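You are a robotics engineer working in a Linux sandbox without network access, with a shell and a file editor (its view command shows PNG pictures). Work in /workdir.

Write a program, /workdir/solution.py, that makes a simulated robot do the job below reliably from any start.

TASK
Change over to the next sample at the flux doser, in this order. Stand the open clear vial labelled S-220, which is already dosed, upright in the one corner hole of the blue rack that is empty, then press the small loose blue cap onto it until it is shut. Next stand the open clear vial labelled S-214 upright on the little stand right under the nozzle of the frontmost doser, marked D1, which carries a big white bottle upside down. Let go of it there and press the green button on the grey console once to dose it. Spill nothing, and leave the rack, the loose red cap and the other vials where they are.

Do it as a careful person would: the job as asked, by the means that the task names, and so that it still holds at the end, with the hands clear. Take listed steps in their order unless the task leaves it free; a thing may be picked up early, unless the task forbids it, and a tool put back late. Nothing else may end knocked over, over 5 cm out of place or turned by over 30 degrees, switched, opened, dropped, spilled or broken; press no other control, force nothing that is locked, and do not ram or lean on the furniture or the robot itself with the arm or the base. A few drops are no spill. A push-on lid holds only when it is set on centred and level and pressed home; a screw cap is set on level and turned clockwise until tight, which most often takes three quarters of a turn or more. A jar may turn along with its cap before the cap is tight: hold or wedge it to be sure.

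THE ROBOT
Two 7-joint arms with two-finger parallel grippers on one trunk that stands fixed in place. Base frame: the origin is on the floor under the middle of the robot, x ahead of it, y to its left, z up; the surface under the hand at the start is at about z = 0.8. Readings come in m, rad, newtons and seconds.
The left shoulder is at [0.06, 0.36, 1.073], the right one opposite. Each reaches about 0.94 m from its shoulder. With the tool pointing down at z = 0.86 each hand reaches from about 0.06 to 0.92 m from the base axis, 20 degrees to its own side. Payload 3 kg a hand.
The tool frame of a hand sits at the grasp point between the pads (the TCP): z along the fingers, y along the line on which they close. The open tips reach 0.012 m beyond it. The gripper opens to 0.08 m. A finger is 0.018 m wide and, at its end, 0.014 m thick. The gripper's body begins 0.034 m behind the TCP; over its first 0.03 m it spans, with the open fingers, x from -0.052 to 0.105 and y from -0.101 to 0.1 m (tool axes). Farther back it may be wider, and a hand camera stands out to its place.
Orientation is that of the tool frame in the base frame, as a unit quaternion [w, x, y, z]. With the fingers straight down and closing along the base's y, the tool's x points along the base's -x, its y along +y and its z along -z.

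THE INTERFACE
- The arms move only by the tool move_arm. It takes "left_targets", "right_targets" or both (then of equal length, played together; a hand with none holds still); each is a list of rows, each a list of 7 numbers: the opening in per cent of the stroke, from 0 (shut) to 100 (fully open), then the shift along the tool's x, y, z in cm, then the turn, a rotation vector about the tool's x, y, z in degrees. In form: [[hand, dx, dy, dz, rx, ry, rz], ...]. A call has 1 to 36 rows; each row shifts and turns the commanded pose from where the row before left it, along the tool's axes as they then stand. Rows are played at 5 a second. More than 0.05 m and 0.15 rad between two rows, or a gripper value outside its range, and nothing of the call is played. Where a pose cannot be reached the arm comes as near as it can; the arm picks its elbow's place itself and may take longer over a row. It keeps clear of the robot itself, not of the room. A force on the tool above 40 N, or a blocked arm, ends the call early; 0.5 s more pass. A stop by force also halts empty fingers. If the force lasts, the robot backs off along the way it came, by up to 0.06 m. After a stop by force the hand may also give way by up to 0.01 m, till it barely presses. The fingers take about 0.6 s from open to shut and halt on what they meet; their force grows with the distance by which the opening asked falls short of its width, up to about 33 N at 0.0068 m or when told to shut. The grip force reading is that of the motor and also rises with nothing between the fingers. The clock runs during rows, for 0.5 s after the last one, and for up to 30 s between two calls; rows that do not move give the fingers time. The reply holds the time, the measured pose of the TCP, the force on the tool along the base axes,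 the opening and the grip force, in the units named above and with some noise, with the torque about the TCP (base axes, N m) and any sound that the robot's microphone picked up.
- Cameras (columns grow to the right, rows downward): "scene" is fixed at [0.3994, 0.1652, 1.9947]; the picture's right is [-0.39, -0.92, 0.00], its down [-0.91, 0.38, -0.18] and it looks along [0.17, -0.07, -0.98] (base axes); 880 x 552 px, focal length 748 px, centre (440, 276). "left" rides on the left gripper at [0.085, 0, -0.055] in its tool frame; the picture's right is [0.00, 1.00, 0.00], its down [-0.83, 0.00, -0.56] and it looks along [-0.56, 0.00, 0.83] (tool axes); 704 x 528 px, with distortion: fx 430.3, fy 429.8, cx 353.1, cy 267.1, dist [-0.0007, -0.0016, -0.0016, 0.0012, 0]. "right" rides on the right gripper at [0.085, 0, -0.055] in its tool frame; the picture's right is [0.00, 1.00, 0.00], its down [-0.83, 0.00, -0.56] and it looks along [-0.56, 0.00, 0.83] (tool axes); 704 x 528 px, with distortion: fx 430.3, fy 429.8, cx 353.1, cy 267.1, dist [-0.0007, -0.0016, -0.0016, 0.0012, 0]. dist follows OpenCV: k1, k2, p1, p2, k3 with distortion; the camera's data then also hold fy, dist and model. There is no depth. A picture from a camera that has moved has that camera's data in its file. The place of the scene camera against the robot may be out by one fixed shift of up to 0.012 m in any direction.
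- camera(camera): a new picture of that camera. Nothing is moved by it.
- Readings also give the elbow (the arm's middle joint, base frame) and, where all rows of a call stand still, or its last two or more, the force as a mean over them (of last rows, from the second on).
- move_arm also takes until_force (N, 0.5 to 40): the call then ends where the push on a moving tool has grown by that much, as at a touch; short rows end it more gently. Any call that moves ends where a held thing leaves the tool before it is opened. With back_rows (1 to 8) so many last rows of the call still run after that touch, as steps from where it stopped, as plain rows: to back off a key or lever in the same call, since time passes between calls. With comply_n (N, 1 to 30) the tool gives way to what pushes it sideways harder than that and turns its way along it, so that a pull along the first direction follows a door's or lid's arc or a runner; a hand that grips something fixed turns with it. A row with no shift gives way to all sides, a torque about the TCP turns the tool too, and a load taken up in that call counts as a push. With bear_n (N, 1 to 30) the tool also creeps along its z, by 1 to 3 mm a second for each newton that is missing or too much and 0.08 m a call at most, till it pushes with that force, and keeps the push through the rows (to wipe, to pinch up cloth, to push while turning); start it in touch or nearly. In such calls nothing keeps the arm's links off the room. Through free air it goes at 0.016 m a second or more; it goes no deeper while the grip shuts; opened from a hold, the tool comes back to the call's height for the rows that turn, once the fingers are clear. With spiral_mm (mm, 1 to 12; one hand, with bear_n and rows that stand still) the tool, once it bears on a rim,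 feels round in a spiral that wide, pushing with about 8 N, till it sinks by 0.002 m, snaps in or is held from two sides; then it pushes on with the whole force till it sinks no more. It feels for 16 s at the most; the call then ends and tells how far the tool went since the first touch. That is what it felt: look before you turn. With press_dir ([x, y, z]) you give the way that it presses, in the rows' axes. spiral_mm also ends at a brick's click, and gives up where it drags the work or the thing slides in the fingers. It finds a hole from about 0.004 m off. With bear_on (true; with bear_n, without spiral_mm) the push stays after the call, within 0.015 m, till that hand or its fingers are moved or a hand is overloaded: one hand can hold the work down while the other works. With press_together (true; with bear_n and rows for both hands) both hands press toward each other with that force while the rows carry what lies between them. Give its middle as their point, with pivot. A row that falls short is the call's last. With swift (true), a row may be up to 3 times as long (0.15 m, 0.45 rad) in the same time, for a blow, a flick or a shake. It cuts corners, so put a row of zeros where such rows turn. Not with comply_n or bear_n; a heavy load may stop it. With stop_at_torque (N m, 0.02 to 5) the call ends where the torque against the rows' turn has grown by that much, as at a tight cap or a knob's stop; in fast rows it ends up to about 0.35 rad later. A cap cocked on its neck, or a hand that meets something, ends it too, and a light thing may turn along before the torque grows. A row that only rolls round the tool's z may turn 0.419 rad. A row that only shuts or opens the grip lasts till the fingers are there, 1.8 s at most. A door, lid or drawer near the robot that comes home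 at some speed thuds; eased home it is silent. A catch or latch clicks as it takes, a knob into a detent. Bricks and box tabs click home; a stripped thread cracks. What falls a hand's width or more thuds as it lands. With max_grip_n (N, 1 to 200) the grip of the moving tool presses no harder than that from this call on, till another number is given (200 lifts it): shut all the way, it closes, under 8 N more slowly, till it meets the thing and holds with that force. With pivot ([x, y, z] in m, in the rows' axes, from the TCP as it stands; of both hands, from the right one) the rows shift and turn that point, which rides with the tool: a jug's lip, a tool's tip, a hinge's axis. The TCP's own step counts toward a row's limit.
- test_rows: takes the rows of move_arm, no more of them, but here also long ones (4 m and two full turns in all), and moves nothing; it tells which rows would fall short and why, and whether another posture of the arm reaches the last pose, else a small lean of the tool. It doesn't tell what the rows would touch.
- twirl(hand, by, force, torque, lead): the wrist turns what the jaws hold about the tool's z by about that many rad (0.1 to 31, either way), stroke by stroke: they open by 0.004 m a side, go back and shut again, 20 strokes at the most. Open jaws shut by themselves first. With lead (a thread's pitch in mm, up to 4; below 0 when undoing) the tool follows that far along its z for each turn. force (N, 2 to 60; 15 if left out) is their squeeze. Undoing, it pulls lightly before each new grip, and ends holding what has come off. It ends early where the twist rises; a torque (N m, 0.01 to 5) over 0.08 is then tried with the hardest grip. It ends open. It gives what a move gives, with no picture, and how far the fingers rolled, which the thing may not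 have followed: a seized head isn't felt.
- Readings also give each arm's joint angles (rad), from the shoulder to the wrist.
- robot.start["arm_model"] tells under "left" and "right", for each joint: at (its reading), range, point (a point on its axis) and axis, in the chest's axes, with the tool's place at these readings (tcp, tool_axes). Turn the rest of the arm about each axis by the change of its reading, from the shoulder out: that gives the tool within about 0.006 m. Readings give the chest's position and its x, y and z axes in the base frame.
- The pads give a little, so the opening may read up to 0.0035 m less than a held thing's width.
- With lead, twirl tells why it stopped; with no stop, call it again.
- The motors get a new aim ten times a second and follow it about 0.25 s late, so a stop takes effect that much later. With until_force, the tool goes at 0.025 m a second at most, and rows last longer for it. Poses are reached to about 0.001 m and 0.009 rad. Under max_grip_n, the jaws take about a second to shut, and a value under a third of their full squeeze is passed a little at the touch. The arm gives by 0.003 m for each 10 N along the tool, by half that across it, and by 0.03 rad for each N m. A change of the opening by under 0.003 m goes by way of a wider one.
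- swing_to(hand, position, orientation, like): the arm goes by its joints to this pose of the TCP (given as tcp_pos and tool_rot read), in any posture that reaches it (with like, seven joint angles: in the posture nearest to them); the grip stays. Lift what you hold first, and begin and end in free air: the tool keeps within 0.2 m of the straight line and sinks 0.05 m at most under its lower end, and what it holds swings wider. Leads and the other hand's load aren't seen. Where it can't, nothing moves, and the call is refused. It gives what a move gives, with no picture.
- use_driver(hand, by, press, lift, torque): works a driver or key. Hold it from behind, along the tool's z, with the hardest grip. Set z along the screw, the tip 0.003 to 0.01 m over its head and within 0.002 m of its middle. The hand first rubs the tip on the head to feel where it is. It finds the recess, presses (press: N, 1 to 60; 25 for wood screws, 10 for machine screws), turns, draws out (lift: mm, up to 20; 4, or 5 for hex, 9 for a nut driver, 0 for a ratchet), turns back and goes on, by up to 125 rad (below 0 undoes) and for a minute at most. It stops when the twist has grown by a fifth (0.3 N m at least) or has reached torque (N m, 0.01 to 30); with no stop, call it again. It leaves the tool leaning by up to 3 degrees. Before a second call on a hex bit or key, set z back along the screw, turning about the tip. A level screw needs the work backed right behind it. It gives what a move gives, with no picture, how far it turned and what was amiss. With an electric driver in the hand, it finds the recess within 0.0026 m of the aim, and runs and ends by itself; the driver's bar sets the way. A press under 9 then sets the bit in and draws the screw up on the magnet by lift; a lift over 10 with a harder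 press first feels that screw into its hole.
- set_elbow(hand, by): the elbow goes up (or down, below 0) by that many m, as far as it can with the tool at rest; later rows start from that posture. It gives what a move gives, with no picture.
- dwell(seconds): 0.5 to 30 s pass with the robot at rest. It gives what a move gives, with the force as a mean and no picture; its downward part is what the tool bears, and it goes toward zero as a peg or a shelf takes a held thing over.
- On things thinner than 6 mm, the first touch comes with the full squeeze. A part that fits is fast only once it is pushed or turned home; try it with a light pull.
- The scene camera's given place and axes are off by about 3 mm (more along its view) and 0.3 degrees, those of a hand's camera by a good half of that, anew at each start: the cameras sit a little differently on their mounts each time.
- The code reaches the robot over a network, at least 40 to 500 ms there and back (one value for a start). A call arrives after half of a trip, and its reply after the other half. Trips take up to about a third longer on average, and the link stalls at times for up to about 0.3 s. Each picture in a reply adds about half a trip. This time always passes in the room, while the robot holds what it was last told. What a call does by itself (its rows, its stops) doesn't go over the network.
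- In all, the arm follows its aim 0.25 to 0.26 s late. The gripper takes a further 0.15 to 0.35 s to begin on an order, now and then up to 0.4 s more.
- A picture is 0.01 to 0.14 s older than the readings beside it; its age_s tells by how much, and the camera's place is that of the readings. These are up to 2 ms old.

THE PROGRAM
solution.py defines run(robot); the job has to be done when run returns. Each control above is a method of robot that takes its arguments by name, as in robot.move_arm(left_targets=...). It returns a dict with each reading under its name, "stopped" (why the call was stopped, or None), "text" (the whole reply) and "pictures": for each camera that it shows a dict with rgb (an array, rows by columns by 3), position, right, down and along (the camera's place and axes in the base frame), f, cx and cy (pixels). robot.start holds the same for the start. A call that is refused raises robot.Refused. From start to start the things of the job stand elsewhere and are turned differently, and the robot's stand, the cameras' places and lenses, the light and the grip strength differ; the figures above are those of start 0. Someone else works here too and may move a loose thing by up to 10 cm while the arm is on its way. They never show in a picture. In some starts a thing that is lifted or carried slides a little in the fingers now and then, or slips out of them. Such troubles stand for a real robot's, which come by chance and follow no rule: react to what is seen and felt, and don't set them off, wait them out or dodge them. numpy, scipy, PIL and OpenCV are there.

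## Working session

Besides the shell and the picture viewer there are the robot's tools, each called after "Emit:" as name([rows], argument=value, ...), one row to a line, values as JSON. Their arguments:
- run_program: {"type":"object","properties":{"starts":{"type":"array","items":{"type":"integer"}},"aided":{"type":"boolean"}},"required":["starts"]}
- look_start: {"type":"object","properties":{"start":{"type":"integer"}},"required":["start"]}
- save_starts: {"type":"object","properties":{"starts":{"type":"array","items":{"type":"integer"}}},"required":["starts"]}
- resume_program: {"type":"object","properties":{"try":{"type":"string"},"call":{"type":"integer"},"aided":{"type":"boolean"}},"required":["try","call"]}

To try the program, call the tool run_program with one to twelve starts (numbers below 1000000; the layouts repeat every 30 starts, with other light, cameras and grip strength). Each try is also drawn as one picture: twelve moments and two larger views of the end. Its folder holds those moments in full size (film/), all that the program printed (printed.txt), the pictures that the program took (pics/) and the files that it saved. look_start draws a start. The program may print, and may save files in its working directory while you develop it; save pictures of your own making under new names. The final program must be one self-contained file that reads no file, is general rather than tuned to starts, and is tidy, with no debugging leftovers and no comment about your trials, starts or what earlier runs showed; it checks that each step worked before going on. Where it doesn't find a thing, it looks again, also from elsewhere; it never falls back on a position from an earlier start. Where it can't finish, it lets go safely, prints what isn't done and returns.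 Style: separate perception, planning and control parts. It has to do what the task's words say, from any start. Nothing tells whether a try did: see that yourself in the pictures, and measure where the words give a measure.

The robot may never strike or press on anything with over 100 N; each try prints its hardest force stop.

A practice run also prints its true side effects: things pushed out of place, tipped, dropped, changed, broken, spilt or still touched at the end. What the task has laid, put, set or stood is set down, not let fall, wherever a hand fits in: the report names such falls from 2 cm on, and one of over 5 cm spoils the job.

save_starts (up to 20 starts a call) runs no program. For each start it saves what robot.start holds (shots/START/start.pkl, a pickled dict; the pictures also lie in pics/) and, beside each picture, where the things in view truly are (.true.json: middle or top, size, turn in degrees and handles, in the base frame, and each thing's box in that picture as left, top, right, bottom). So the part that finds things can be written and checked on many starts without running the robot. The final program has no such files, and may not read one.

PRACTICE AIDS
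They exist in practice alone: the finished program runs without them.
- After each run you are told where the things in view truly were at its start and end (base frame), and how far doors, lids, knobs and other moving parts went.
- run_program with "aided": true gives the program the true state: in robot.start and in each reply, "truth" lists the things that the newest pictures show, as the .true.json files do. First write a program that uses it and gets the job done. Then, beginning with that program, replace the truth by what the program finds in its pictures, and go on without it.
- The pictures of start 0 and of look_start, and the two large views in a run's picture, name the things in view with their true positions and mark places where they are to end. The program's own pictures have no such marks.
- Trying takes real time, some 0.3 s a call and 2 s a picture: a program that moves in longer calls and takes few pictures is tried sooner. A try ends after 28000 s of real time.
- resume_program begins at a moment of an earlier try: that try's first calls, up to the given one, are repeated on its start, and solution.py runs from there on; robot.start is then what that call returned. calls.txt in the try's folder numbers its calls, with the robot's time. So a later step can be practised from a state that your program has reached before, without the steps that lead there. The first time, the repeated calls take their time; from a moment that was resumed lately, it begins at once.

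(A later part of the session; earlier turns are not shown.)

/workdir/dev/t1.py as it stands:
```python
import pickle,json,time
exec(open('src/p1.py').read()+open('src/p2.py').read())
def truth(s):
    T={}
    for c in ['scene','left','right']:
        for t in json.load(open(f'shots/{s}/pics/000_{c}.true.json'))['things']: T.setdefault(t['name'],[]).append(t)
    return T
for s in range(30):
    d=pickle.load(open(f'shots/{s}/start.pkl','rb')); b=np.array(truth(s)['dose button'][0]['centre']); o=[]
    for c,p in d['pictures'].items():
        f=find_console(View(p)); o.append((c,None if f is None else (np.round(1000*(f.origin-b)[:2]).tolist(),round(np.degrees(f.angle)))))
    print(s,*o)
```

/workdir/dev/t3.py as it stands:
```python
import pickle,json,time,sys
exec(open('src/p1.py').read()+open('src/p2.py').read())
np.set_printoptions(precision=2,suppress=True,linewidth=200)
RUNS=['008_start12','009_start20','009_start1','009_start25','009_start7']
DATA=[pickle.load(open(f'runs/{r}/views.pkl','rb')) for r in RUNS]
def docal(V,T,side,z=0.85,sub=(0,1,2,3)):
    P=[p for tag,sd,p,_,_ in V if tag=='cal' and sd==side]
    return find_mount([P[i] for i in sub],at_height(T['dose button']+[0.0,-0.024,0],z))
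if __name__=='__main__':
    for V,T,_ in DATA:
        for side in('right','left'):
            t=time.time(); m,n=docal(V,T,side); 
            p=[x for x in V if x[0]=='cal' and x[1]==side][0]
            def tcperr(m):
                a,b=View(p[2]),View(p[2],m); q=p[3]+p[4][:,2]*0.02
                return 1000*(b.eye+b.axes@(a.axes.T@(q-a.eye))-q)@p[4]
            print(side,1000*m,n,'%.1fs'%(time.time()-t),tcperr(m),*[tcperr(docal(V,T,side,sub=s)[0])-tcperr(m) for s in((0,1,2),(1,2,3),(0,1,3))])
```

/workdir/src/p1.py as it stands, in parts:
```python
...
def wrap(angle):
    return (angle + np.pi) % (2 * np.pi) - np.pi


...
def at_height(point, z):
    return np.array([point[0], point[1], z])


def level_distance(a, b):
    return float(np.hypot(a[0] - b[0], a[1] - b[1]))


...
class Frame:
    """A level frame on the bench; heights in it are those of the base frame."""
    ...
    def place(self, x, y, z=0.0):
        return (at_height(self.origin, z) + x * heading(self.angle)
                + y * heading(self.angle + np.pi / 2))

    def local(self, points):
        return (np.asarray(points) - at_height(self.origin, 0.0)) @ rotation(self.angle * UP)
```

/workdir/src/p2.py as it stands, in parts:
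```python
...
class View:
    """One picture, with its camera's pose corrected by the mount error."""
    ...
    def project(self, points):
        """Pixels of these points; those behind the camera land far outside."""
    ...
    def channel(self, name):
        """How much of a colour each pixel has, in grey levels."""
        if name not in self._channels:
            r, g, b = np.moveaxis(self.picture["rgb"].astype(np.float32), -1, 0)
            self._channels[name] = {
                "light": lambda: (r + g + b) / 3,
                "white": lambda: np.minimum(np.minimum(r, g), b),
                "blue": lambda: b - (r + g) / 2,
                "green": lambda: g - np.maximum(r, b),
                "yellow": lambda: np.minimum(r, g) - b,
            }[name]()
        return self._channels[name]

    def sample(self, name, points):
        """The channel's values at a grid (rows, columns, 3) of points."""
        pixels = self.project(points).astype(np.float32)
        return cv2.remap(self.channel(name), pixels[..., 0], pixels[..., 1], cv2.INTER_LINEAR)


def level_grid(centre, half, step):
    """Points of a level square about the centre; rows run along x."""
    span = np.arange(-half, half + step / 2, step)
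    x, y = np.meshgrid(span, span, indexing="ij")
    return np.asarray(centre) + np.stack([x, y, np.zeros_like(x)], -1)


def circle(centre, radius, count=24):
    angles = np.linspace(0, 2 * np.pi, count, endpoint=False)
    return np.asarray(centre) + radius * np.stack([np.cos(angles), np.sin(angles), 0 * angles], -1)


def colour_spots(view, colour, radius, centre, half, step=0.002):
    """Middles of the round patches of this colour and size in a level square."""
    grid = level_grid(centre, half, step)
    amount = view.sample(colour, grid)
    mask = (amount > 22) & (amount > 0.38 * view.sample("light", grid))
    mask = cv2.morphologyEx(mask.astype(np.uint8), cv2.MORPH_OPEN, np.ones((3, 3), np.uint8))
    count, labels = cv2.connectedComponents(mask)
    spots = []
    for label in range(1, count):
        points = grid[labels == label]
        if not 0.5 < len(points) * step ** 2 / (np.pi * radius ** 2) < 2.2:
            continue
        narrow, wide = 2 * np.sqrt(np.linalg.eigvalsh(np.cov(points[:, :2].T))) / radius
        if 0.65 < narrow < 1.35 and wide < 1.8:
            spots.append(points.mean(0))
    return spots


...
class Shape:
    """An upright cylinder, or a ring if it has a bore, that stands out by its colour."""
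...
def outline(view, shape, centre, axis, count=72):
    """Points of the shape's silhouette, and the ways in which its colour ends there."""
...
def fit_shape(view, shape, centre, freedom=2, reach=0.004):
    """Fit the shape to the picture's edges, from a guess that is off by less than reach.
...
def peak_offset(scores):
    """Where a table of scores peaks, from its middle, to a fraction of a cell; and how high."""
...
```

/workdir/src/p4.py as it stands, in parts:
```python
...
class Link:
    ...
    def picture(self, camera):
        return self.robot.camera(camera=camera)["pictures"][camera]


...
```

View /tmp/m.png

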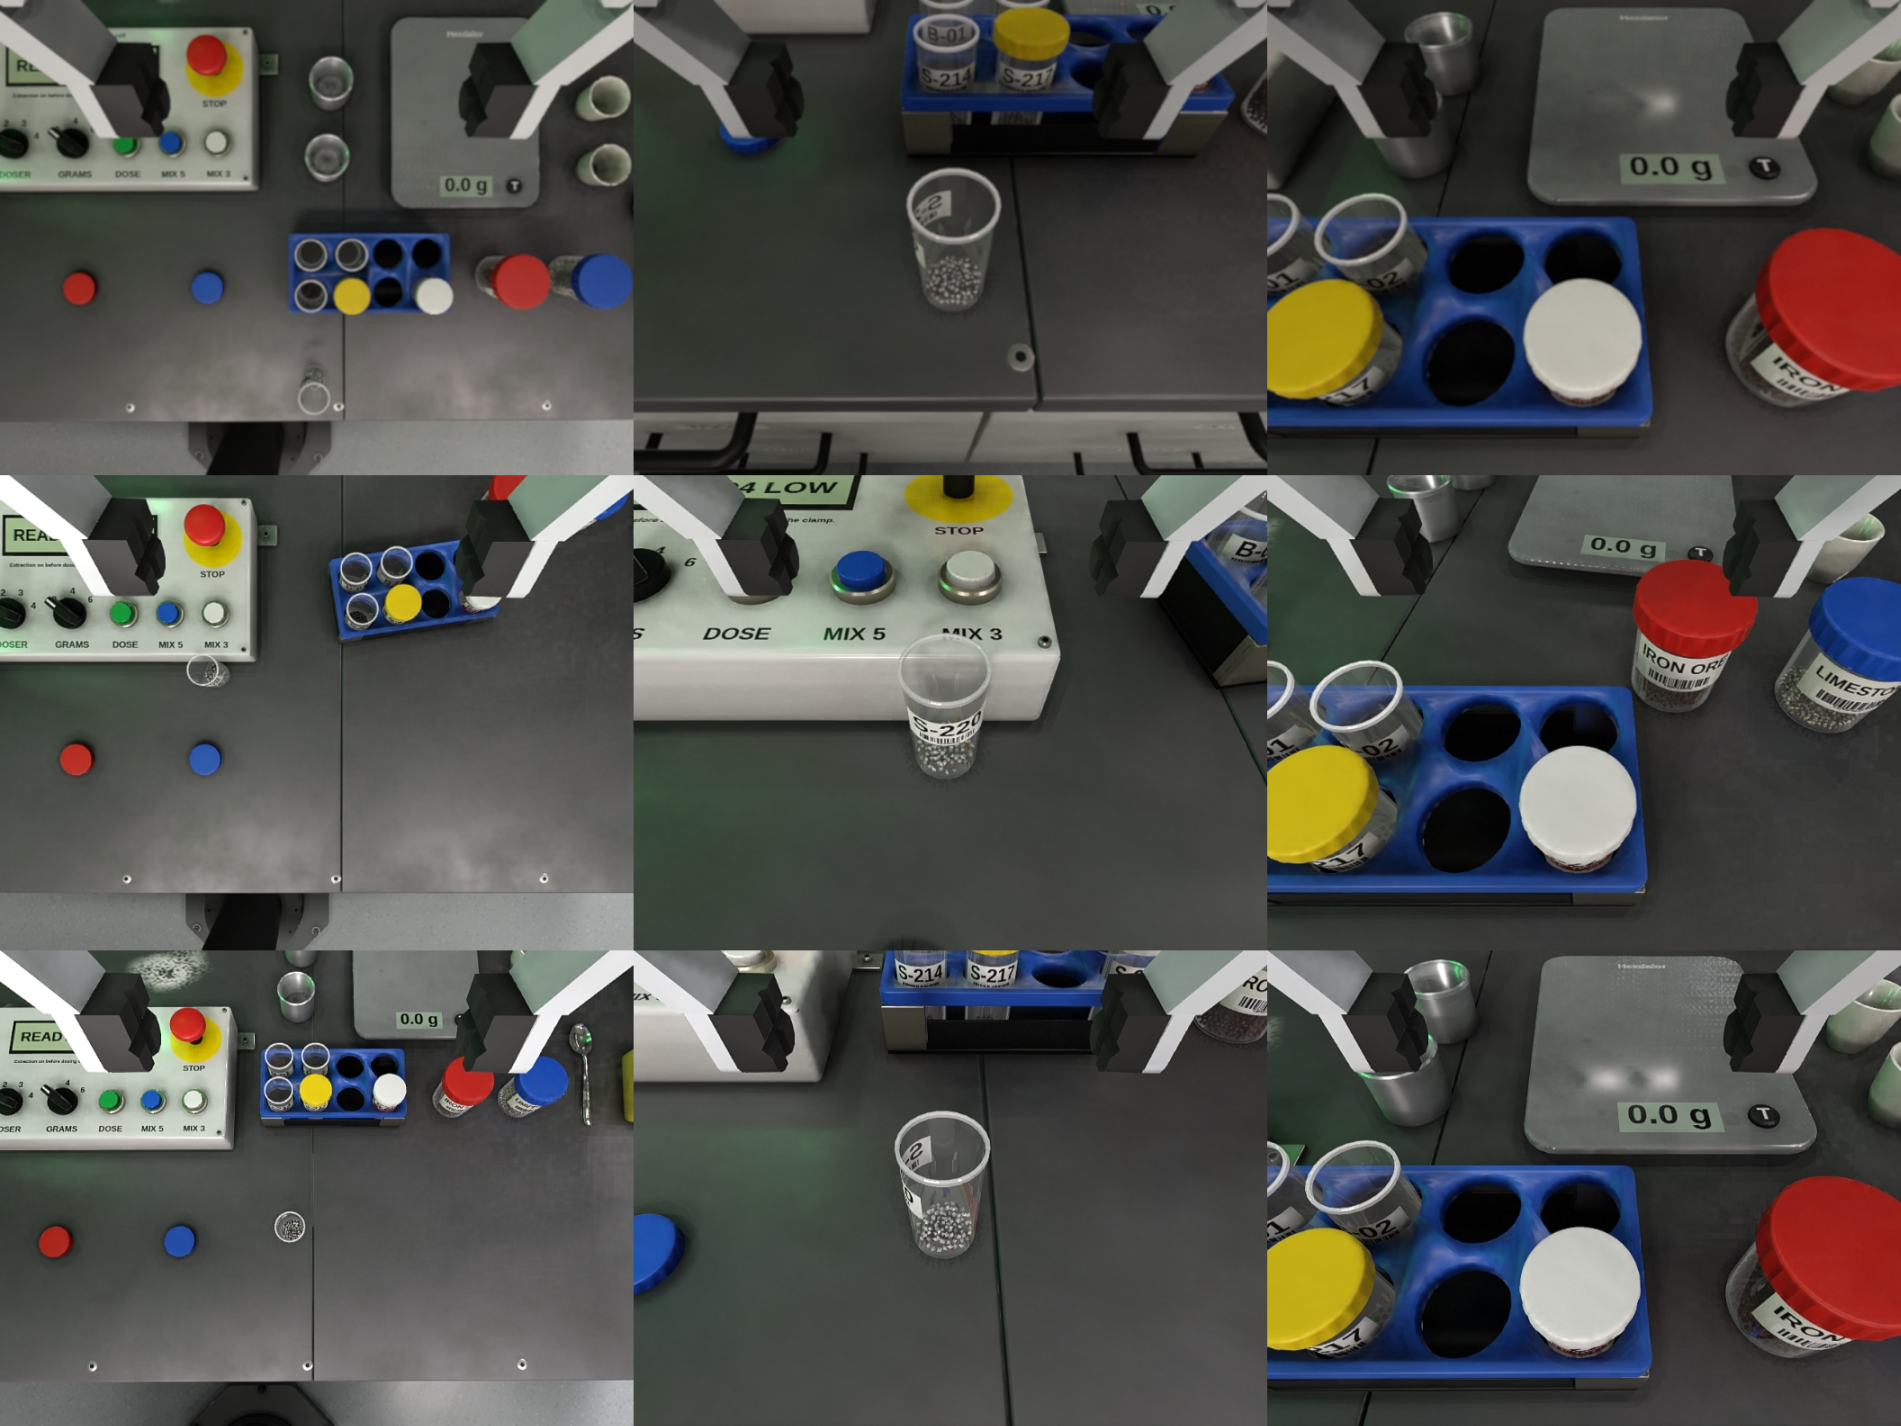

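```bash
cd /workdir; cat > /tmp/a.py <<'E'
exec(open('dev/t3.py').read().split("if __name__")[0])
W=pickle.load(open('runs/006_start0/views.pkl','rb'))
print(type(W),len(W), type(W[0]), W[0].keys() if isinstance(W[0],dict) else None)
ims=[w['rgb'][::-1,::-1] for w in W]
for w in W: print(w['tool'][0])
for V,T,_ in DATA[1:3]:
  for tag,sd,p,_,_ in V:
    if tag in('cup',): ims.append(p['rgb'][::-1,::-1])
V=DATA[1][0]
ims.append([p for tag,sd,p,_,_ in V if tag=='hand'][0]['rgb'][::-1,::-1])
while len(ims)%4: ims.append(ims[0]*0)
M=np.vstack([np.hstack(ims[i:i+4]) for i in range(0,len(ims),4)])
cv2.imwrite('/tmp/m.png',cv2.resize(M[...,::-1],None,fx=.7,fy=.7,interpolation=cv2.INTER_AREA))
E
python3 /tmp/a.py
```

```text
<class 'list'> 18 <class 'dict'> dict_keys(['position', 'right', 'down', 'along', 'f', 'cx', 'cy', 'fy', 'dist', 'model', 'age_s', 'rgb', 'cam', 'tool'])
[ 0.44 -0.09  0.9 ]
[ 0.44 -0.09  0.86]
[ 0.44 -0.09  0.86]
[ 0.44 -0.1   0.95]
[ 0.7  -0.25  0.95]
[ 0.7  -0.25  0.91]
[ 0.7  -0.25  0.86]
[ 0.7  -0.25  0.86]
[ 0.7  -0.25  0.91]
[ 0.57 -0.    0.85]
[0.57 0.   0.81]
[0.57 0.   0.81]
[ 0.7  -0.25  0.91]
[ 0.7  -0.25  0.89]
[ 0.7  -0.25  0.88]
[ 0.71 -0.25  0.88]
[ 0.71 -0.25  0.88]
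[ 0.7  -0.25  0.9 ]
```

View /tmp/m.png

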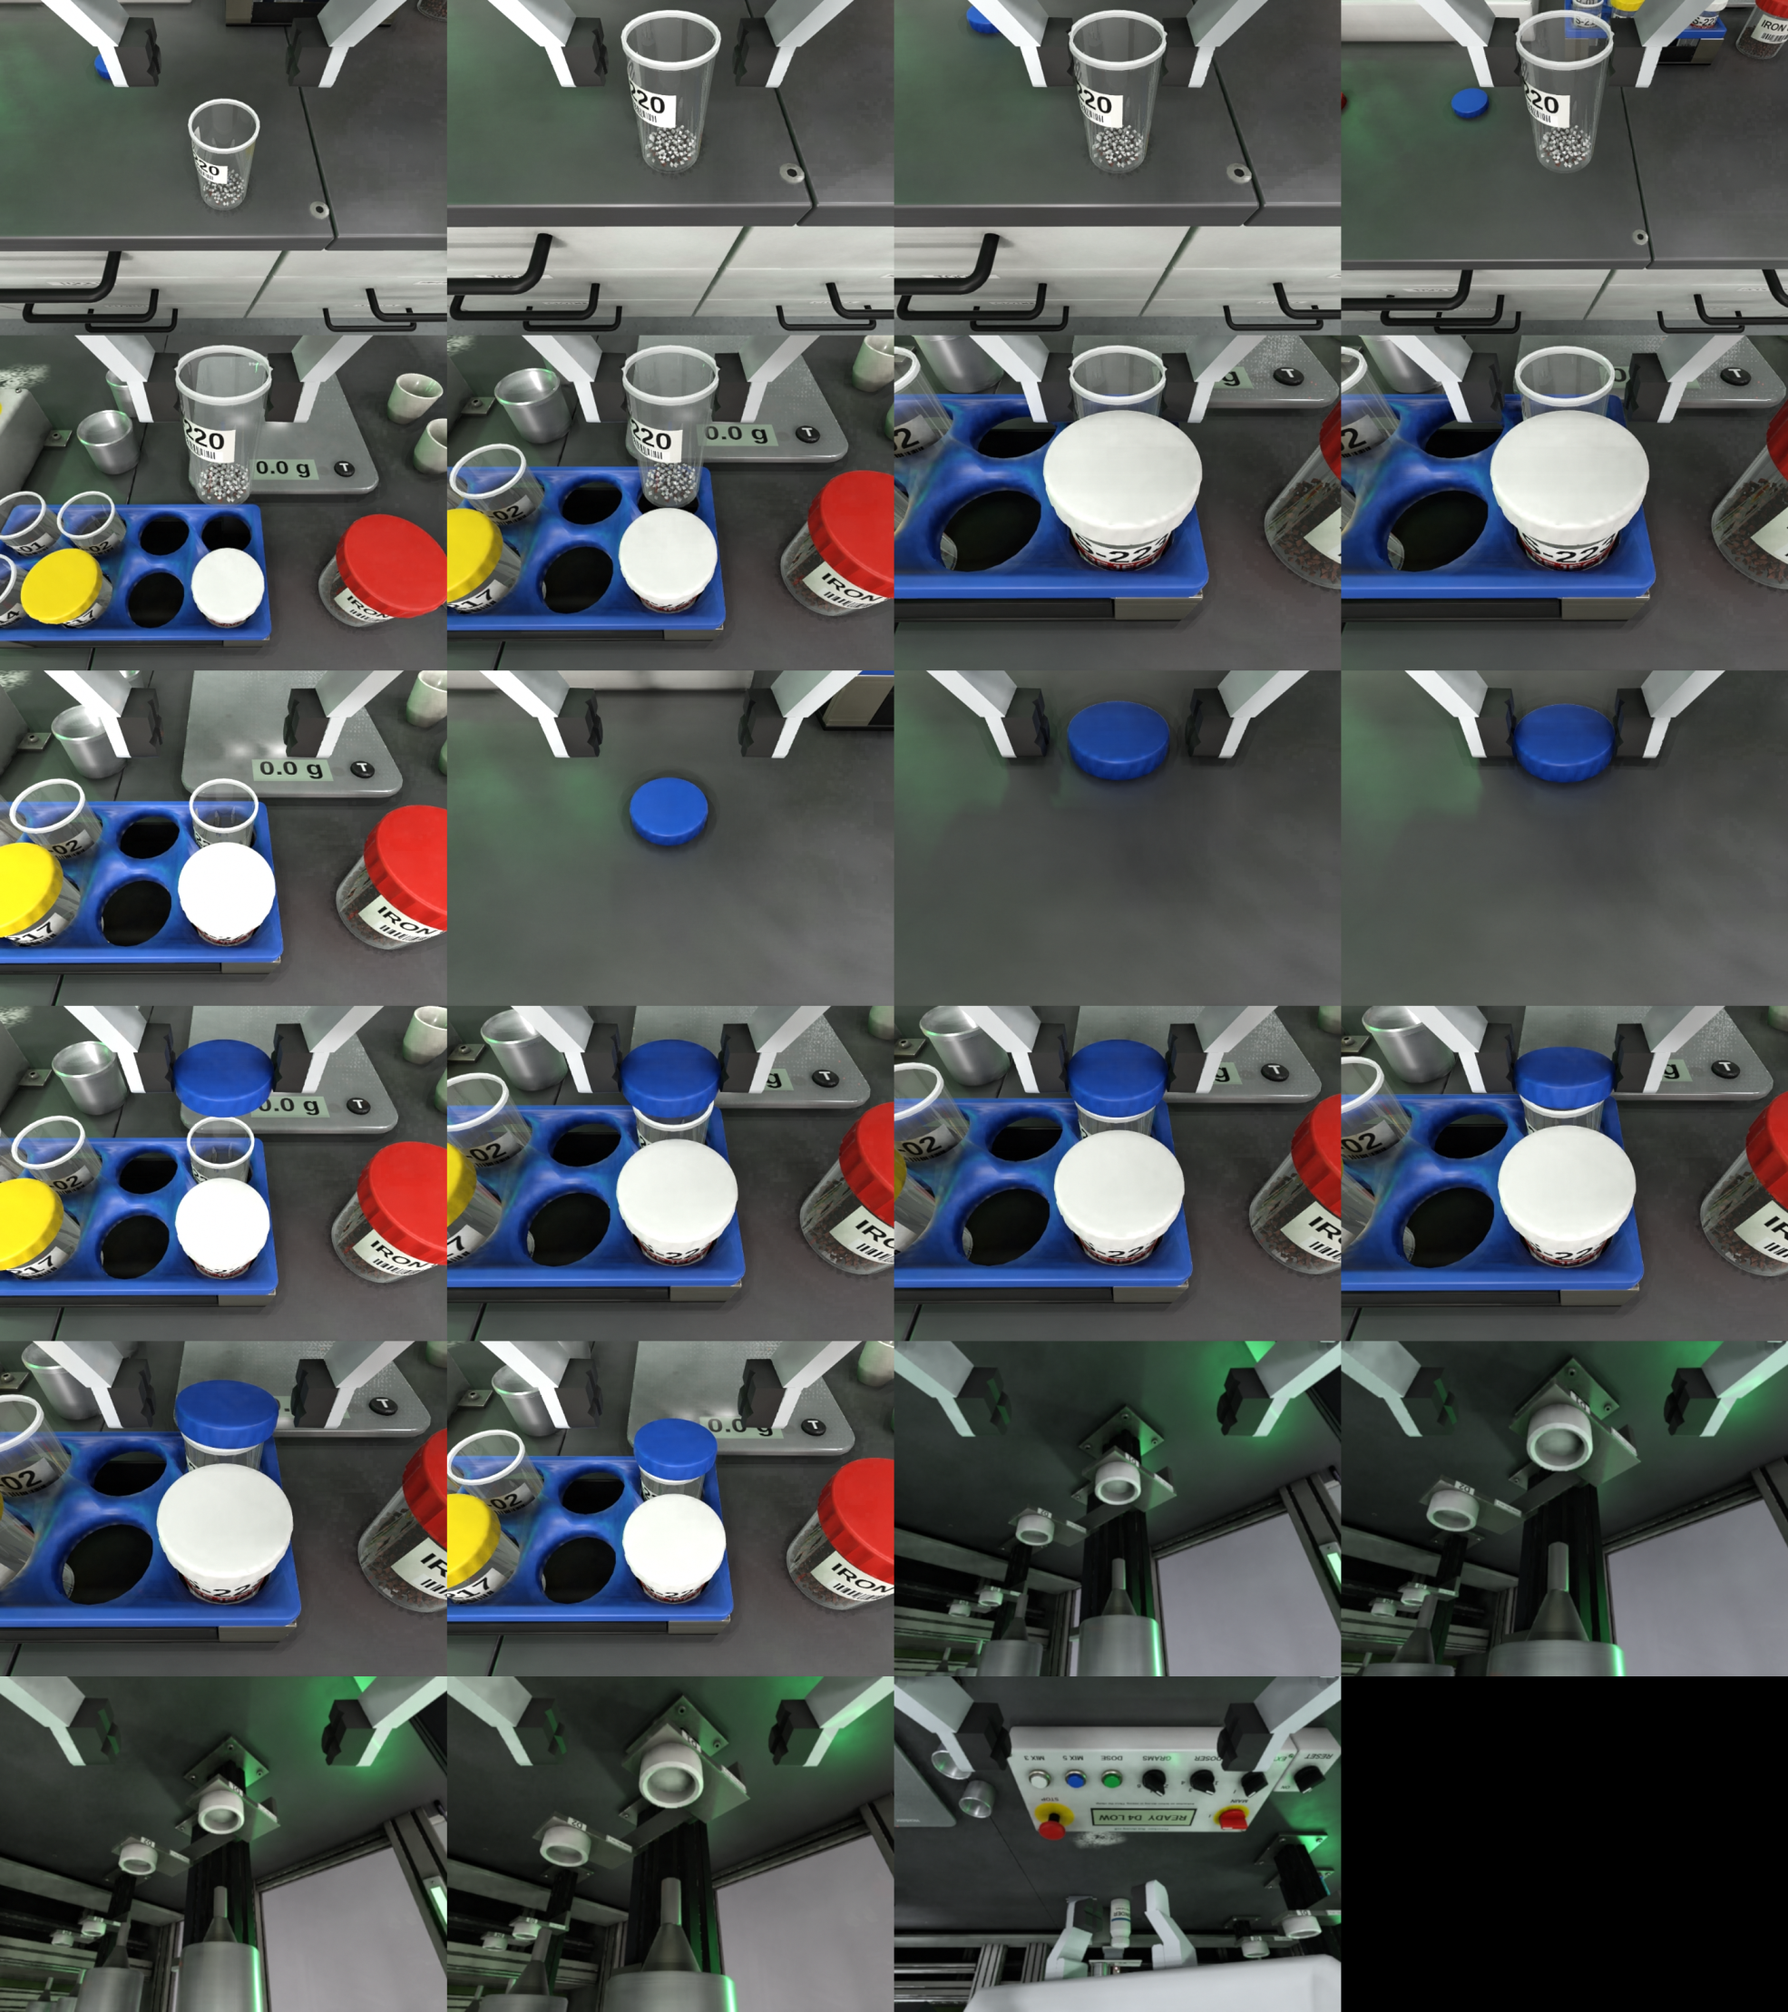

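```bash
cd /workdir; cat > dev/t4.py <<'E'
exec(open('dev/t3.py').read().split("if __name__")[0])
M=pickle.load(open('dev/mounts.pkl','rb'))
def ev(name,shape,items,fr=3):
    o=[]
    for v,c in items:
        f=fit_shape(v,shape,c,2,0.003); g=fit_shape(v,shape,f.centre,fr,0.002)
        o.append(np.r_[1000*(f.centre-c)[:2],f.support,1000*(g.centre-c),g.support])
    o=np.array(o); print(name,shape,'\n   mean',o.mean(0),'sd',o.std(0))
    return o
rim=[];cap=[];cup=[];rr=[]
for (V,T,yr),m in zip(DATA,M):
    for tag,sd,p,_,_ in V:
        v=View(p,m[sd=='left'])
        if tag=='vial' and abs(T['dosed sample vial'][0]-T['dose button'][0])>0.1: rim.append((v,at_height(T['dosed sample vial'],0.861)))
        if tag=='cap': cap.append((v,at_height(T['dose button']+[-0.159,-0.072,0],0.804)))
        if tag=='cup': cup.append((v,at_height(T['first doser stand'],0.9985)))
        if tag=='rack':
            R=Frame(T['corner blue rack well'],yr)
            for a,b in((0,0.084),(0,0.126),(-0.042,0.126)): rr.append((v,R.place(a,b,0.865)))
if __name__=='__main__':
  for r,b,h in((0.016,0.0142,0.002),(0.016,0.014,0.0015),(0.0162,0.0142,0.0015),(0.0158,0.0142,0.002)):
    ev('rim',Shape('white',r,h,b),rim); ev('rr',Shape('white',r,h,b),rr)
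  for r,h in((0.0185,0.008),(0.0182,0.008),(0.0185,0.007),(0.0182,0.007),(0.018,0.0075)): ev('cap',Shape('blue',r,h),cap)
  for r,h in((0.0245,0.023),(0.024,0.023),(0.0245,0.021),(0.024,0.021)): o=ev('cup',Shape('white',r,h),cup)
  print(o)
E
python3 dev/t4.py
```

```text
rim Shape(colour='white', radius=0.016, height=0.002, bore=0.0142) 
   mean [ 0.34  0.35  0.5  -1.66  0.42  2.29  0.88] sd [0.76 0.53 0.03 0.64 0.37 0.46 0.03]
rr Shape(colour='white', radius=0.016, height=0.002, bore=0.0142) 
   mean [ 0.17  0.22  0.45 -1.9  -1.16  3.88  0.89] sd [0.56 0.44 0.07 0.79 0.73 0.42 0.04]
rim Shape(colour='white', radius=0.016, height=0.0015, bore=0.014) 
   mean [ 0.72  0.31  0.49 -2.14  0.42  2.94  0.84] sd [0.84 0.38 0.02 0.62 0.38 0.43 0.05]
rr Shape(colour='white', radius=0.016, height=0.0015, bore=0.014) 
   mean [ 0.29  0.26  0.42 -2.36 -1.44  4.77  0.85] sd [0.66 0.49 0.05 0.98 0.82 0.52 0.08]
rim Shape(colour='white', radius=0.0162, height=0.0015, bore=0.0142) 
   mean [ 0.41  0.44  0.62 -1.14  0.43  1.71  0.88] sd [0.84 0.37 0.05 0.59 0.37 0.41 0.03]
rr Shape(colour='white', radius=0.0162, height=0.0015, bore=0.0142) 
   mean [ 0.16  0.29  0.59 -1.36 -0.76  2.85  0.88] sd [0.61 0.43 0.06 0.73 0.62 0.47 0.06]
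rim Shape(colour='white', radius=0.0158, height=0.002, bore=0.0142) 
   mean [ 0.48  0.03  0.49 -2.71  0.41  3.55  0.96] sd [1.01 0.24 0.03 0.42 0.39 0.39 0.03]
rr Shape(colour='white', radius=0.0158, height=0.002, bore=0.0142) 
   mean [ 0.07  0.36  0.46 -2.63 -1.65  5.36  0.96] sd [0.58 0.52 0.03 0.89 0.91 0.38 0.01]
cap Shape(colour='blue', radius=0.0185, height=0.008, bore=0.0) 
   mean [-0.06  0.28  0.46  2.15  0.27 -4.43  1.  ] sd [0.26 0.47 0.01 0.7  0.52 0.42 0.01]
cap Shape(colour='blue', radius=0.0182, height=0.008, bore=0.0) 
   mean [-0.08  0.27  0.89  0.85  0.27 -1.97  0.99] sd [0.65 0.49 0.1  0.69 0.53 0.37 0.01]
cap Shape(colour='blue', radius=0.0185, height=0.007, bore=0.0) 
   mean [ 0.19  0.32  0.58  1.44  0.27 -2.96  1.  ] sd [0.64 0.5  0.1  0.68 0.51 0.29 0.01]
cap Shape(colour='blue', radius=0.0182, height=0.007, bore=0.0) 
   mean [-0.11  0.26  0.99  0.14  0.25 -0.49  1.  ] sd [0.6  0.5  0.01 0.67 0.5  0.35 0.01]
cap Shape(colour='blue', radius=0.018, height=0.0075, bore=0.0) 
   mean [-0.15  0.26  1.   -0.39  0.25  0.46  1.  ] sd [0.6  0.52 0.01 0.68 0.52 0.35 0.  ]
cup Shape(colour='white', radius=0.0245, height=0.023, bore=0.0) 
   mean [ 0.11  0.67  0.44  6.48  7.24 -9.71  0.79] sd [1.49 1.02 0.04 1.77 1.83 1.19 0.08]
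cup Shape(colour='white', radius=0.024, height=0.023, bore=0.0) 
   mean [ 0.08  0.52  0.49  4.56  5.44 -7.28  0.76] sd [0.93 0.66 0.04 1.34 1.4  0.88 0.07]
cup Shape(colour='white', radius=0.0245, height=0.021, bore=0.0) 
   mean [-0.06  0.2   0.42  3.33  3.79 -5.2   0.92] sd [0.75 0.54 0.06 0.93 1.1  0.65 0.08]
cup Shape(colour='white', radius=0.024, height=0.021, bore=0.0) 
   mean [-0.3   0.03  0.7   1.21  1.69 -2.43  0.9 ] sd [0.7  0.58 0.12 0.65 0.89 0.61 0.08]
[[ 0.    0.96  0.74  1.97  2.97 -2.68  1.  ]
 [ 0.12  0.79  0.58  1.36  2.03 -2.43  0.94]
 [-0.14 -0.44  0.88  0.9   0.7  -1.36  0.99]
 [ 0.02 -0.44  0.78  0.83  0.41 -1.58  0.85]
 [ 0.58 -0.59  0.85  2.2   1.17 -2.13  0.96]
 [ 0.7  -0.77  0.64  1.79  0.51 -2.07  0.82]
 [-1.43 -0.21  0.81  0.74  2.24 -2.87  0.88]
 [-1.24  0.11  0.53  0.14  1.97 -2.89  0.75]
 [-0.73  0.32  0.69  1.7   2.89 -3.43  0.94]
 [-0.92  0.61  0.51  0.51  2.02 -2.87  0.92]]
```

```bash
cd /workdir; cat > /tmp/a.py <<'E'
exec(open('dev/t4.py').read().split("if __name__=='__main__':\n  for r,b")[0])
for r,b,h in((0.0163,0.0147,0.002),(0.0164,0.0148,0.002),(0.0165,0.0147,0.0015),(0.0163,0.0149,0.0022),(0.0165,0.0149,0.002)):
    ev('rim',Shape('white',r,h,b),rim); ev('rr',Shape('white',r,h,b),rr)
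for r,h in((0.018,0.008),(0.0181,0.0075)): ev('cap',Shape('blue',r,h),cap)
for r,h in((0.024,0.019),(0.0235,0.021),(0.0235,0.020),(0.023,0.022)): o=ev('cup',Shape('white',r,h),cup)
ims=[]
for sh,items in((Shape('white',0.0164,0.002,0.0148),rim[:2]+rr[:2]),(Shape('white',0.0235,0.021),cup[:4])):
  for v,c in items:
    f=fit_shape(v,sh,c,2,0.003); u=v.project(f.centre).astype(int); k=3
    im=cv2.resize(cv2.copyMakeBorder(v.picture['rgb'],70,70,70,70,0)[u[1]:u[1]+140,u[0]:u[0]+140],None,fx=k,fy=k,interpolation=cv2.INTER_CUBIC)
    for q in v.project(outline(v,sh,f.centre,f.axis)[0]): cv2.circle(im,tuple(np.round((q-u+70+0.5)*k-0.5).astype(int).tolist()),1,(255,0,0),-1)
    ims.append(im)
cv2.imwrite('/tmp/m.png',np.vstack([np.hstack(ims[:4]),np.hstack(ims[4:])])[...,::-1])
E
python3 /tmp/a.py
```

```text
rim Shape(colour='white', radius=0.0163, height=0.002, bore=0.0147) 
   mean [0.21 0.43 0.97 0.02 0.43 0.23 0.96] sd [0.72 0.36 0.02 0.43 0.37 0.36 0.03]
rr Shape(colour='white', radius=0.0163, height=0.002, bore=0.0147) 
   mean [0.15 0.25 0.96 0.04 0.17 0.23 0.96] sd [0.58 0.42 0.02 0.4  0.49 0.35 0.01]
rim Shape(colour='white', radius=0.0164, height=0.002, bore=0.0148) 
   mean [ 0.23  0.43  0.97  0.57  0.43 -0.44  0.97] sd [0.71 0.36 0.02 0.43 0.37 0.36 0.02]
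rr Shape(colour='white', radius=0.0164, height=0.002, bore=0.0148) 
   mean [ 0.17  0.25  0.95  0.57  0.52 -0.79  0.96] sd [0.57 0.41 0.02 0.43 0.48 0.34 0.01]
rim Shape(colour='white', radius=0.0165, height=0.0015, bore=0.0147) 
   mean [ 0.24  0.44  0.96  0.59  0.44 -0.44  0.96] sd [0.72 0.37 0.02 0.46 0.37 0.33 0.03]
rr Shape(colour='white', radius=0.0165, height=0.0015, bore=0.0147) 
   mean [ 0.17  0.24  0.94  0.57  0.53 -0.79  0.95] sd [0.58 0.42 0.02 0.42 0.48 0.33 0.02]
rim Shape(colour='white', radius=0.0163, height=0.0022, bore=0.0149) 
   mean [ 0.24  0.43  0.96  0.55  0.43 -0.41  0.96] sd [0.71 0.37 0.03 0.44 0.37 0.36 0.02]
rr Shape(colour='white', radius=0.0163, height=0.0022, bore=0.0149) 
   mean [ 0.18  0.26  0.95  0.58  0.53 -0.79  0.96] sd [0.57 0.41 0.02 0.4  0.5  0.38 0.02]
rim Shape(colour='white', radius=0.0165, height=0.002, bore=0.0149) 
   mean [ 0.29  0.43  0.95  1.12  0.44 -1.1   0.96] sd [0.69 0.37 0.02 0.43 0.37 0.35 0.03]
rr Shape(colour='white', radius=0.0165, height=0.002, bore=0.0149) 
   mean [ 0.2   0.27  0.91  1.11  0.9  -1.83  0.96] sd [0.57 0.42 0.04 0.49 0.52 0.36 0.02]
cap Shape(colour='blue', radius=0.018, height=0.008, bore=0.0) 
   mean [-0.18  0.26  0.99 -0.05  0.25 -0.23  0.99] sd [0.61 0.53 0.01 0.71 0.53 0.46 0.01]
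cap Shape(colour='blue', radius=0.0181, height=0.0075, bore=0.0) 
   mean [-0.14  0.26  1.    0.06  0.26 -0.39  1.  ] sd [0.61 0.52 0.01 0.68 0.52 0.36 0.  ]
cup Shape(colour='white', radius=0.024, height=0.019, bore=0.0) 
   mean [-0.6  -0.15  0.87 -1.57 -1.2   1.38  0.94] sd [0.73 0.49 0.07 0.89 1.03 0.84 0.05]
cup Shape(colour='white', radius=0.0235, height=0.021, bore=0.0) 
   mean [-0.68 -0.14  0.88 -0.85 -0.33  0.23  0.88] sd [0.71 0.44 0.07 0.65 0.81 0.62 0.07]
cup Shape(colour='white', radius=0.0235, height=0.02, bore=0.0) 
   mean [-0.88 -0.07  0.76 -2.37 -1.99  2.37  0.93] sd [0.72 0.41 0.1  0.85 0.96 0.68 0.06]
cup Shape(colour='white', radius=0.023, height=0.022, bore=0.0) 
   mean [-0.94 -0.07  0.75 -1.13 -0.28  0.26  0.76] sd [0.71 0.42 0.06 0.67 0.8  0.61 0.07]
```

View /tmp/m.png

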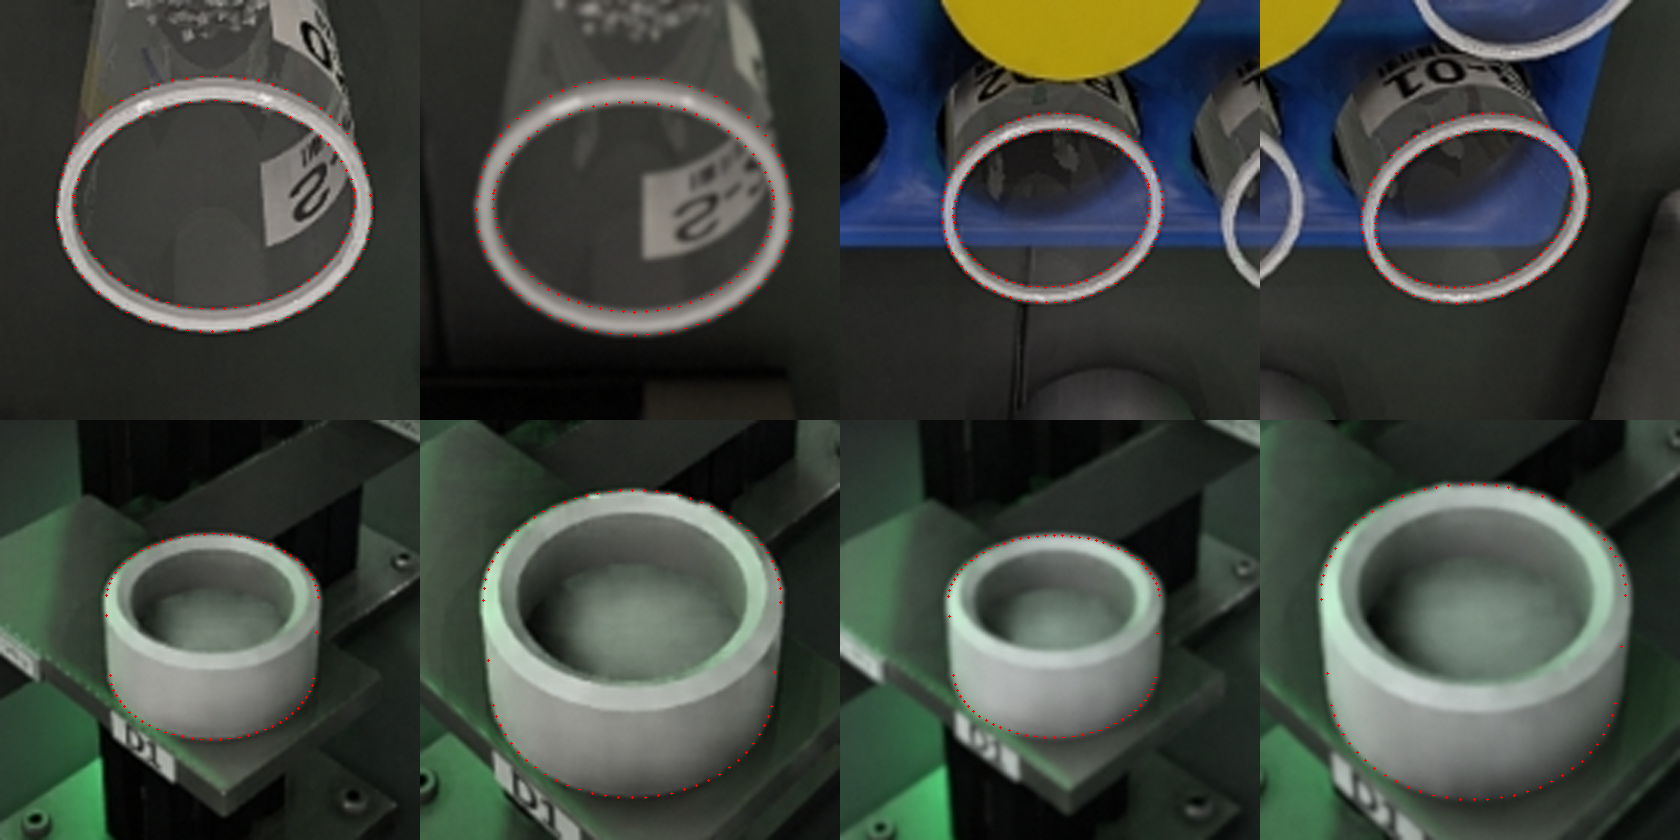

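```bash
cd /workdir; python3 - <<'E'
s=open('src/p2.py').read()
s=s.replace('''                "yellow": lambda: np.minimum(r, g) - b,
''','''                "red": lambda: r - np.maximum(g, b),
''')
s=s.replace('''def colour_spots(view, colour, radius, centre, half, step=0.002):
    """Middles of the round patches of this colour and size in a level square."""
    grid = level_grid(centre, half, step)
    amount = view.sample(colour, grid)
    mask = (amount > 22) & (amount > 0.38 * view.sample("light", grid))
    mask = cv2.morphologyEx(mask.astype(np.uint8), cv2.MORPH_OPEN, np.ones((3, 3), np.uint8))
''','''def colour_mask(view, colour, grid):
    amount = view.sample(colour, grid)
    return ((amount > 22) & (amount > 0.38 * view.sample("light", grid))).astype(np.uint8)


def colour_spots(view, colour, radius, centre, half, step=0.002):
    """Middles of the round patches of this colour and size in a level square."""
    grid = level_grid(centre, half, step)
    mask = cv2.morphologyEx(colour_mask(view, colour, grid), cv2.MORPH_OPEN, np.ones((3, 3), np.uint8))
''')
open('src/p2.py','w').write(s)
E
cat > src/p2b.py <<'E'


RIM = Shape("white", 0.01633, 0.002, bore=0.01473)
CAP = Shape("blue", 0.018, 0.008)
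CUP = Shape("white", 0.024, 0.020)


def ring_spots(view, radius, gap, centre, half, step=0.001):
    """Middles of the thin bright rings of this radius in a level square, clearest first."""
    grid = level_grid(centre, half + radius + gap, step)
    image = view.sample("white", grid)

    def shifted(offset):
        move = np.array([[1.0, 0.0, -offset[1] / step], [0.0, 1.0, -offset[0] / step]])
        return cv2.warpAffine(image, move, image.shape[::-1])

    ways = circle(np.zeros(3), 1.0)
    votes = np.zeros_like(image)
    for way in ways:
        inside, on, outside = (shifted(way * (radius + k * gap)) for k in (-1, 0, 1))
        votes += np.clip((on - np.maximum(inside, outside)) / 12, 0, 1) / len(ways)
    votes = cv2.GaussianBlur(votes, (0, 0), 0.7)
    peaks = (votes > 0.4) & (votes == cv2.dilate(votes, np.ones((15, 15), np.uint8)))
    peaks &= np.all(np.abs(grid - centre) <= half, -1)
    return list(grid[peaks][np.argsort(-votes[peaks])]), np.sort(votes[peaks])[::-1]


def rack_pattern(angle, step):
    """Weights that favour blue on the rack's deck, and none in its holes or around it."""
    points = Frame(np.zeros(3), angle).local(level_grid(np.zeros(3), 0.104, step))
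    beyond = np.max(np.abs(points[..., :2]) - RACK_HALF, -1)
    to_hole = np.min(np.linalg.norm(points[..., None, :2] - RACK_HOLES, axis=-1), -1)
    deck = (beyond < 0) & (to_hole > 0.019)
    bare = ((beyond >= 0) & (beyond < 0.006)) | (to_hole < 0.012)
    return ((1.0 * deck - bare) / deck.sum()).astype(np.float32)


def match_rack(view, centre, half, angles, step):
    """The best frame for the rack among these angles, and its score."""
    grid = level_grid(at_height(centre, RACK_TOP), half + 0.104, step)
    blue = colour_mask(view, "blue", grid).astype(np.float32)
    best = (0.0, None)
    for angle in angles:
        offset, score = peak_offset(cv2.matchTemplate(blue, rack_pattern(angle, step), cv2.TM_CCORR))
        if score > best[0]:
            best = (score, Frame(at_height(centre, RACK_TOP) + np.r_[offset * step, 0.0], angle))
    return best
RACK_HALF=np.array([0.087,0.043]);RACK_TOP=0.843
RACK_HOLES=np.array([[x,y] for y in(-0.021,0.021) for x in(-0.063,-0.021,0.021,0.063)])
E
cat > dev/t5.py <<'E'
exec(open('dev/t3.py').read().split("if __name__")[0]+open('src/p2b.py').read())
M=pickle.load(open('dev/mounts.pkl','rb'))
for (V,T,yr),m in zip(DATA,M):
    b=T['dose button']; print()
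    for tag,sd,p,_,_ in V:
        v=View(p,m[sd=='left']); t=time.time()
        if tag in('survey','vial'):
            S,sc=ring_spots(v,0.0155,0.003,at_height(b+[-0.1,-0.2,0],0.861),0.3)
            print(tag,'%.1fs'%(time.time()-t),[(round(1000*level_distance(s,T['dosed sample vial'])),round(float(c),2),round(float(fit_shape(v,RIM,s,2,0.003).support),2)) for s,c in zip(S,sc)])
        if tag=='survey':
            sc,F=match_rack(v,b+[-0.1,-0.2,0],0.3,np.radians(np.arange(0,180,3)),0.002)
            s2,F2=match_rack(v,F.origin,0.006,F.angle+np.radians(np.arange(-3,3.1,0.5)),0.0005)
            c=Frame(T['corner blue rack well'],yr).place(-0.021,0.063,0.843)
            print('rack %.1fs'%(time.time()-t),round(sc,2),1000*(F.origin-c),round(s2,2),1000*(F2.origin-c),np.degrees(wrap(2*(F2.angle-yr-np.pi/2))/2))
            print('cap',[(round(1000*level_distance(s,b+[-0.159,-0.072,0])),round(float(fit_shape(v,CAP,s,2,0.004).support),2)) for s in colour_spots(v,'blue',0.0185,at_height(b+[-0.1,-0.2,0],0.804),0.3)])
        if tag=='cup':
            S,sc=ring_spots(v,0.0205,0.005,at_height(T['first doser stand'],1.009),0.2)
            print(tag,[(round(1000*level_distance(s,T['first doser stand'])),round(float(c),2),round(float(fit_shape(v,CUP,at_height(s,0.997),2,0.004).support),2)) for s,c in zip(S,sc)])
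E
python3 dev/t5.py
cat > /tmp/b.py <<'E'
exec(open('dev/t1.py').read().split("for s in range")[0])
o=[]
for s in range(30):
    T=truth(s); g=lambda n:np.array(T[n][0].get('centre') or T[n][0].get('top')) if n in T else np.full(3,np.nan)
    R=np.array([0.06,-0.36,0]); 
    yw=T['corner blue rack well'][0]['yaw'] if 'corner blue rack well' in T else np.nan
    o.append([s]+[level_distance(g(n),R) for n in('corner blue rack well','sample vial','dosed sample vial','dose button')]+[yw]+list((g('sample vial')-g('dose button'))[:2])+list((g('corner blue rack well')-g('dose button'))[:2]))
np.set_printoptions(precision=3,suppress=True,linewidth=200); print(np.array(o))
E
python3 /tmp/b.py
```

```text
survey 1.0s [(197, 0.93, 0.99), (179, 0.92, 1.0), (2, 0.91, 0.99), (139, 0.91, 1.0), (286, 0.43, 0.31)]
rack 5.2s 0.85 [ 1.9  -0.31  0.  ] 0.85 [ 1.71 -0.56  0.  ] 0.49999999999999434
cap [(1, 0.88)]
vial 1.3s [(2, 0.91, 0.97), (149, 0.67, 0.4)]
cup [(2, 0.99, 1.0), (149, 0.98, 0.96)]
cup [(2, 0.99, 0.93), (149, 0.93, 0.89)]

survey 0.7s [(147, 0.96, 0.68), (104, 0.93, 0.72), (151, 0.93, 0.61), (3, 0.91, 0.99)]
rack 5.1s 0.8 [-1.1   0.59  0.  ] 0.78 [-0.94  0.42  0.  ] 0.49999999999999434
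cap [(2, 0.97)]
vial 0.7s [(1, 0.93, 0.95), (113, 0.86, 0.44)]
cup [(2, 0.97, 0.85), (149, 0.93, 0.79)]
cup [(2, 0.98, 0.72), (149, 0.93, 0.71)]

survey 0.7s [(229, 0.96, 1.0), (190, 0.94, 1.0), (177, 0.93, 0.99), (1, 0.83, 0.9)]
rack 4.7s 0.65 [-1.89  0.12  0.  ] 0.65 [-2.22  0.33  0.  ] 0.0
cap [(1, 0.86)]
vial 0.5s [(1, 0.62, 0.72)]
cup [(2, 0.98, 0.9), (149, 0.92, 0.88)]
cup [(2, 0.98, 0.75), (149, 0.93, 0.83)]

survey 0.7s [(198, 0.94, 1.0), (155, 0.93, 0.99), (198, 0.89, 1.0), (1, 0.87, 0.98), (347, 0.43, 0.35), (226, 0.42, 0.33), (150, 0.42, 0.28)]
rack 4.8s 0.72 [-2.74  0.94  0.  ] 0.68 [-2.99  1.26  0.  ] 0.0
cap [(2, 0.78)]
vial 1.0s [(1, 0.91, 0.99), (114, 0.45, 0.25), (122, 0.42, 0.26)]
cup [(4, 0.98, 0.9), (146, 0.89, 0.85)]
cup [(4, 0.99, 0.78), (146, 0.97, 0.92)]

survey 0.6s [(219, 0.92, 0.99), (2, 0.92, 0.99), (259, 0.51, 0.47), (249, 0.43, 0.35)]
rack 4.9s 0.65 [-3.07  1.49  0.  ] 0.67 [-3.16  1.5   0.  ] -2.5444437451708134e-14
cap [(2, 0.82)]
vial 0.7s [(1, 0.93, 0.94)]
cup [(3, 0.99, 0.97), (148, 0.96, 0.97)]
cup [(3, 0.99, 0.96), (147, 0.92, 0.92)]
[[   0.       0.652    0.645    0.465    0.796  -90.      -0.069   -0.194   -0.027   -0.32 ]
 [   1.       0.682    0.636    0.633    0.727  -81.       0.003   -0.249    0.063   -0.367]
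 [   2.       0.68     0.623    0.558    0.755  -68.      -0.034   -0.219    0.052   -0.321]
 [   3.       0.583    0.57     0.46     0.77   -90.      -0.131   -0.194   -0.089   -0.32 ]
 [   4.       0.634    0.599    0.412    0.702  -90.      -0.028   -0.236    0.014   -0.362]
 [   5.       0.629    0.624    0.563    0.796  -90.      -0.092   -0.194   -0.05    -0.32 ]
 [   6.       0.463    0.501    0.393    0.675 -119.      -0.032   -0.314   -0.056   -0.444]
 [   7.       0.637    0.77     0.546    0.727  175.       0.144   -0.277    0.014   -0.307]
 [   8.       0.513    0.517    0.443    0.755  -90.      -0.16    -0.194   -0.118   -0.32 ]
 [   9.       0.559    0.559    0.453    0.796  -90.      -0.163   -0.194   -0.121   -0.32 ]
 [  10.       0.63     0.628    0.539    0.616   77.       0.109   -0.322    0.095   -0.19 ]
 [  11.       0.605    0.602    0.521    0.796  -90.      -0.116   -0.194   -0.074   -0.32 ]
 [  12.       0.395    0.396    0.333    0.605  -90.      -0.121   -0.194   -0.079   -0.32 ]
 [  13.       0.656    0.586    0.463    0.727   50.      -0.034   -0.342    0.016   -0.218]
 [  14.       0.442    0.438    0.416    0.685  -90.      -0.173   -0.194   -0.131   -0.32 ]
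 [  15.       0.748    0.714    0.61     0.727  -83.       0.07    -0.194    0.126   -0.314]
 [  16.       0.474    0.454    0.376    0.616  -90.      -0.087   -0.194   -0.045   -0.32 ]
 [  17.       0.597    0.583    0.453    0.77   -90.      -0.117   -0.194   -0.075   -0.32 ]
 [  18.       0.491    0.491    0.393    0.605  -90.      -0.028   -0.165    0.014   -0.291]
 [  19.       0.641    0.525    0.461    0.616  -42.      -0.001   -0.246    0.121   -0.3  ]
 [  20.       0.505    0.496    0.399    0.727  -90.      -0.16    -0.194   -0.118   -0.32 ]
 [  21.       0.6      0.575    0.488    0.616  -90.       0.039   -0.194    0.081   -0.32 ]
 [  22.       0.627    0.601    0.549    0.792  -90.      -0.134   -0.194   -0.092   -0.32 ]
 [  23.       0.649    0.65     0.434    0.755  -90.      -0.028   -0.161    0.014   -0.287]
 [  24.       0.563    0.551    0.425    0.727  -90.      -0.101   -0.194   -0.059   -0.32 ]
 [  25.       0.777    0.765    0.615    0.839  -90.       0.008   -0.194    0.05    -0.32 ]
 [  26.       0.458    0.438    0.32     0.616  -90.      -0.103   -0.194   -0.061   -0.32 ]
 [  27.       0.764    0.735    0.563    0.702  -90.       0.103   -0.194    0.145   -0.32 ]
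 [  28.       0.607    0.593    0.448    0.77   -90.      -0.107   -0.194   -0.065   -0.32 ]
 [  29.       0.662    0.635    0.447    0.792  -90.      -0.099   -0.194   -0.057   -0.32 ]]
```

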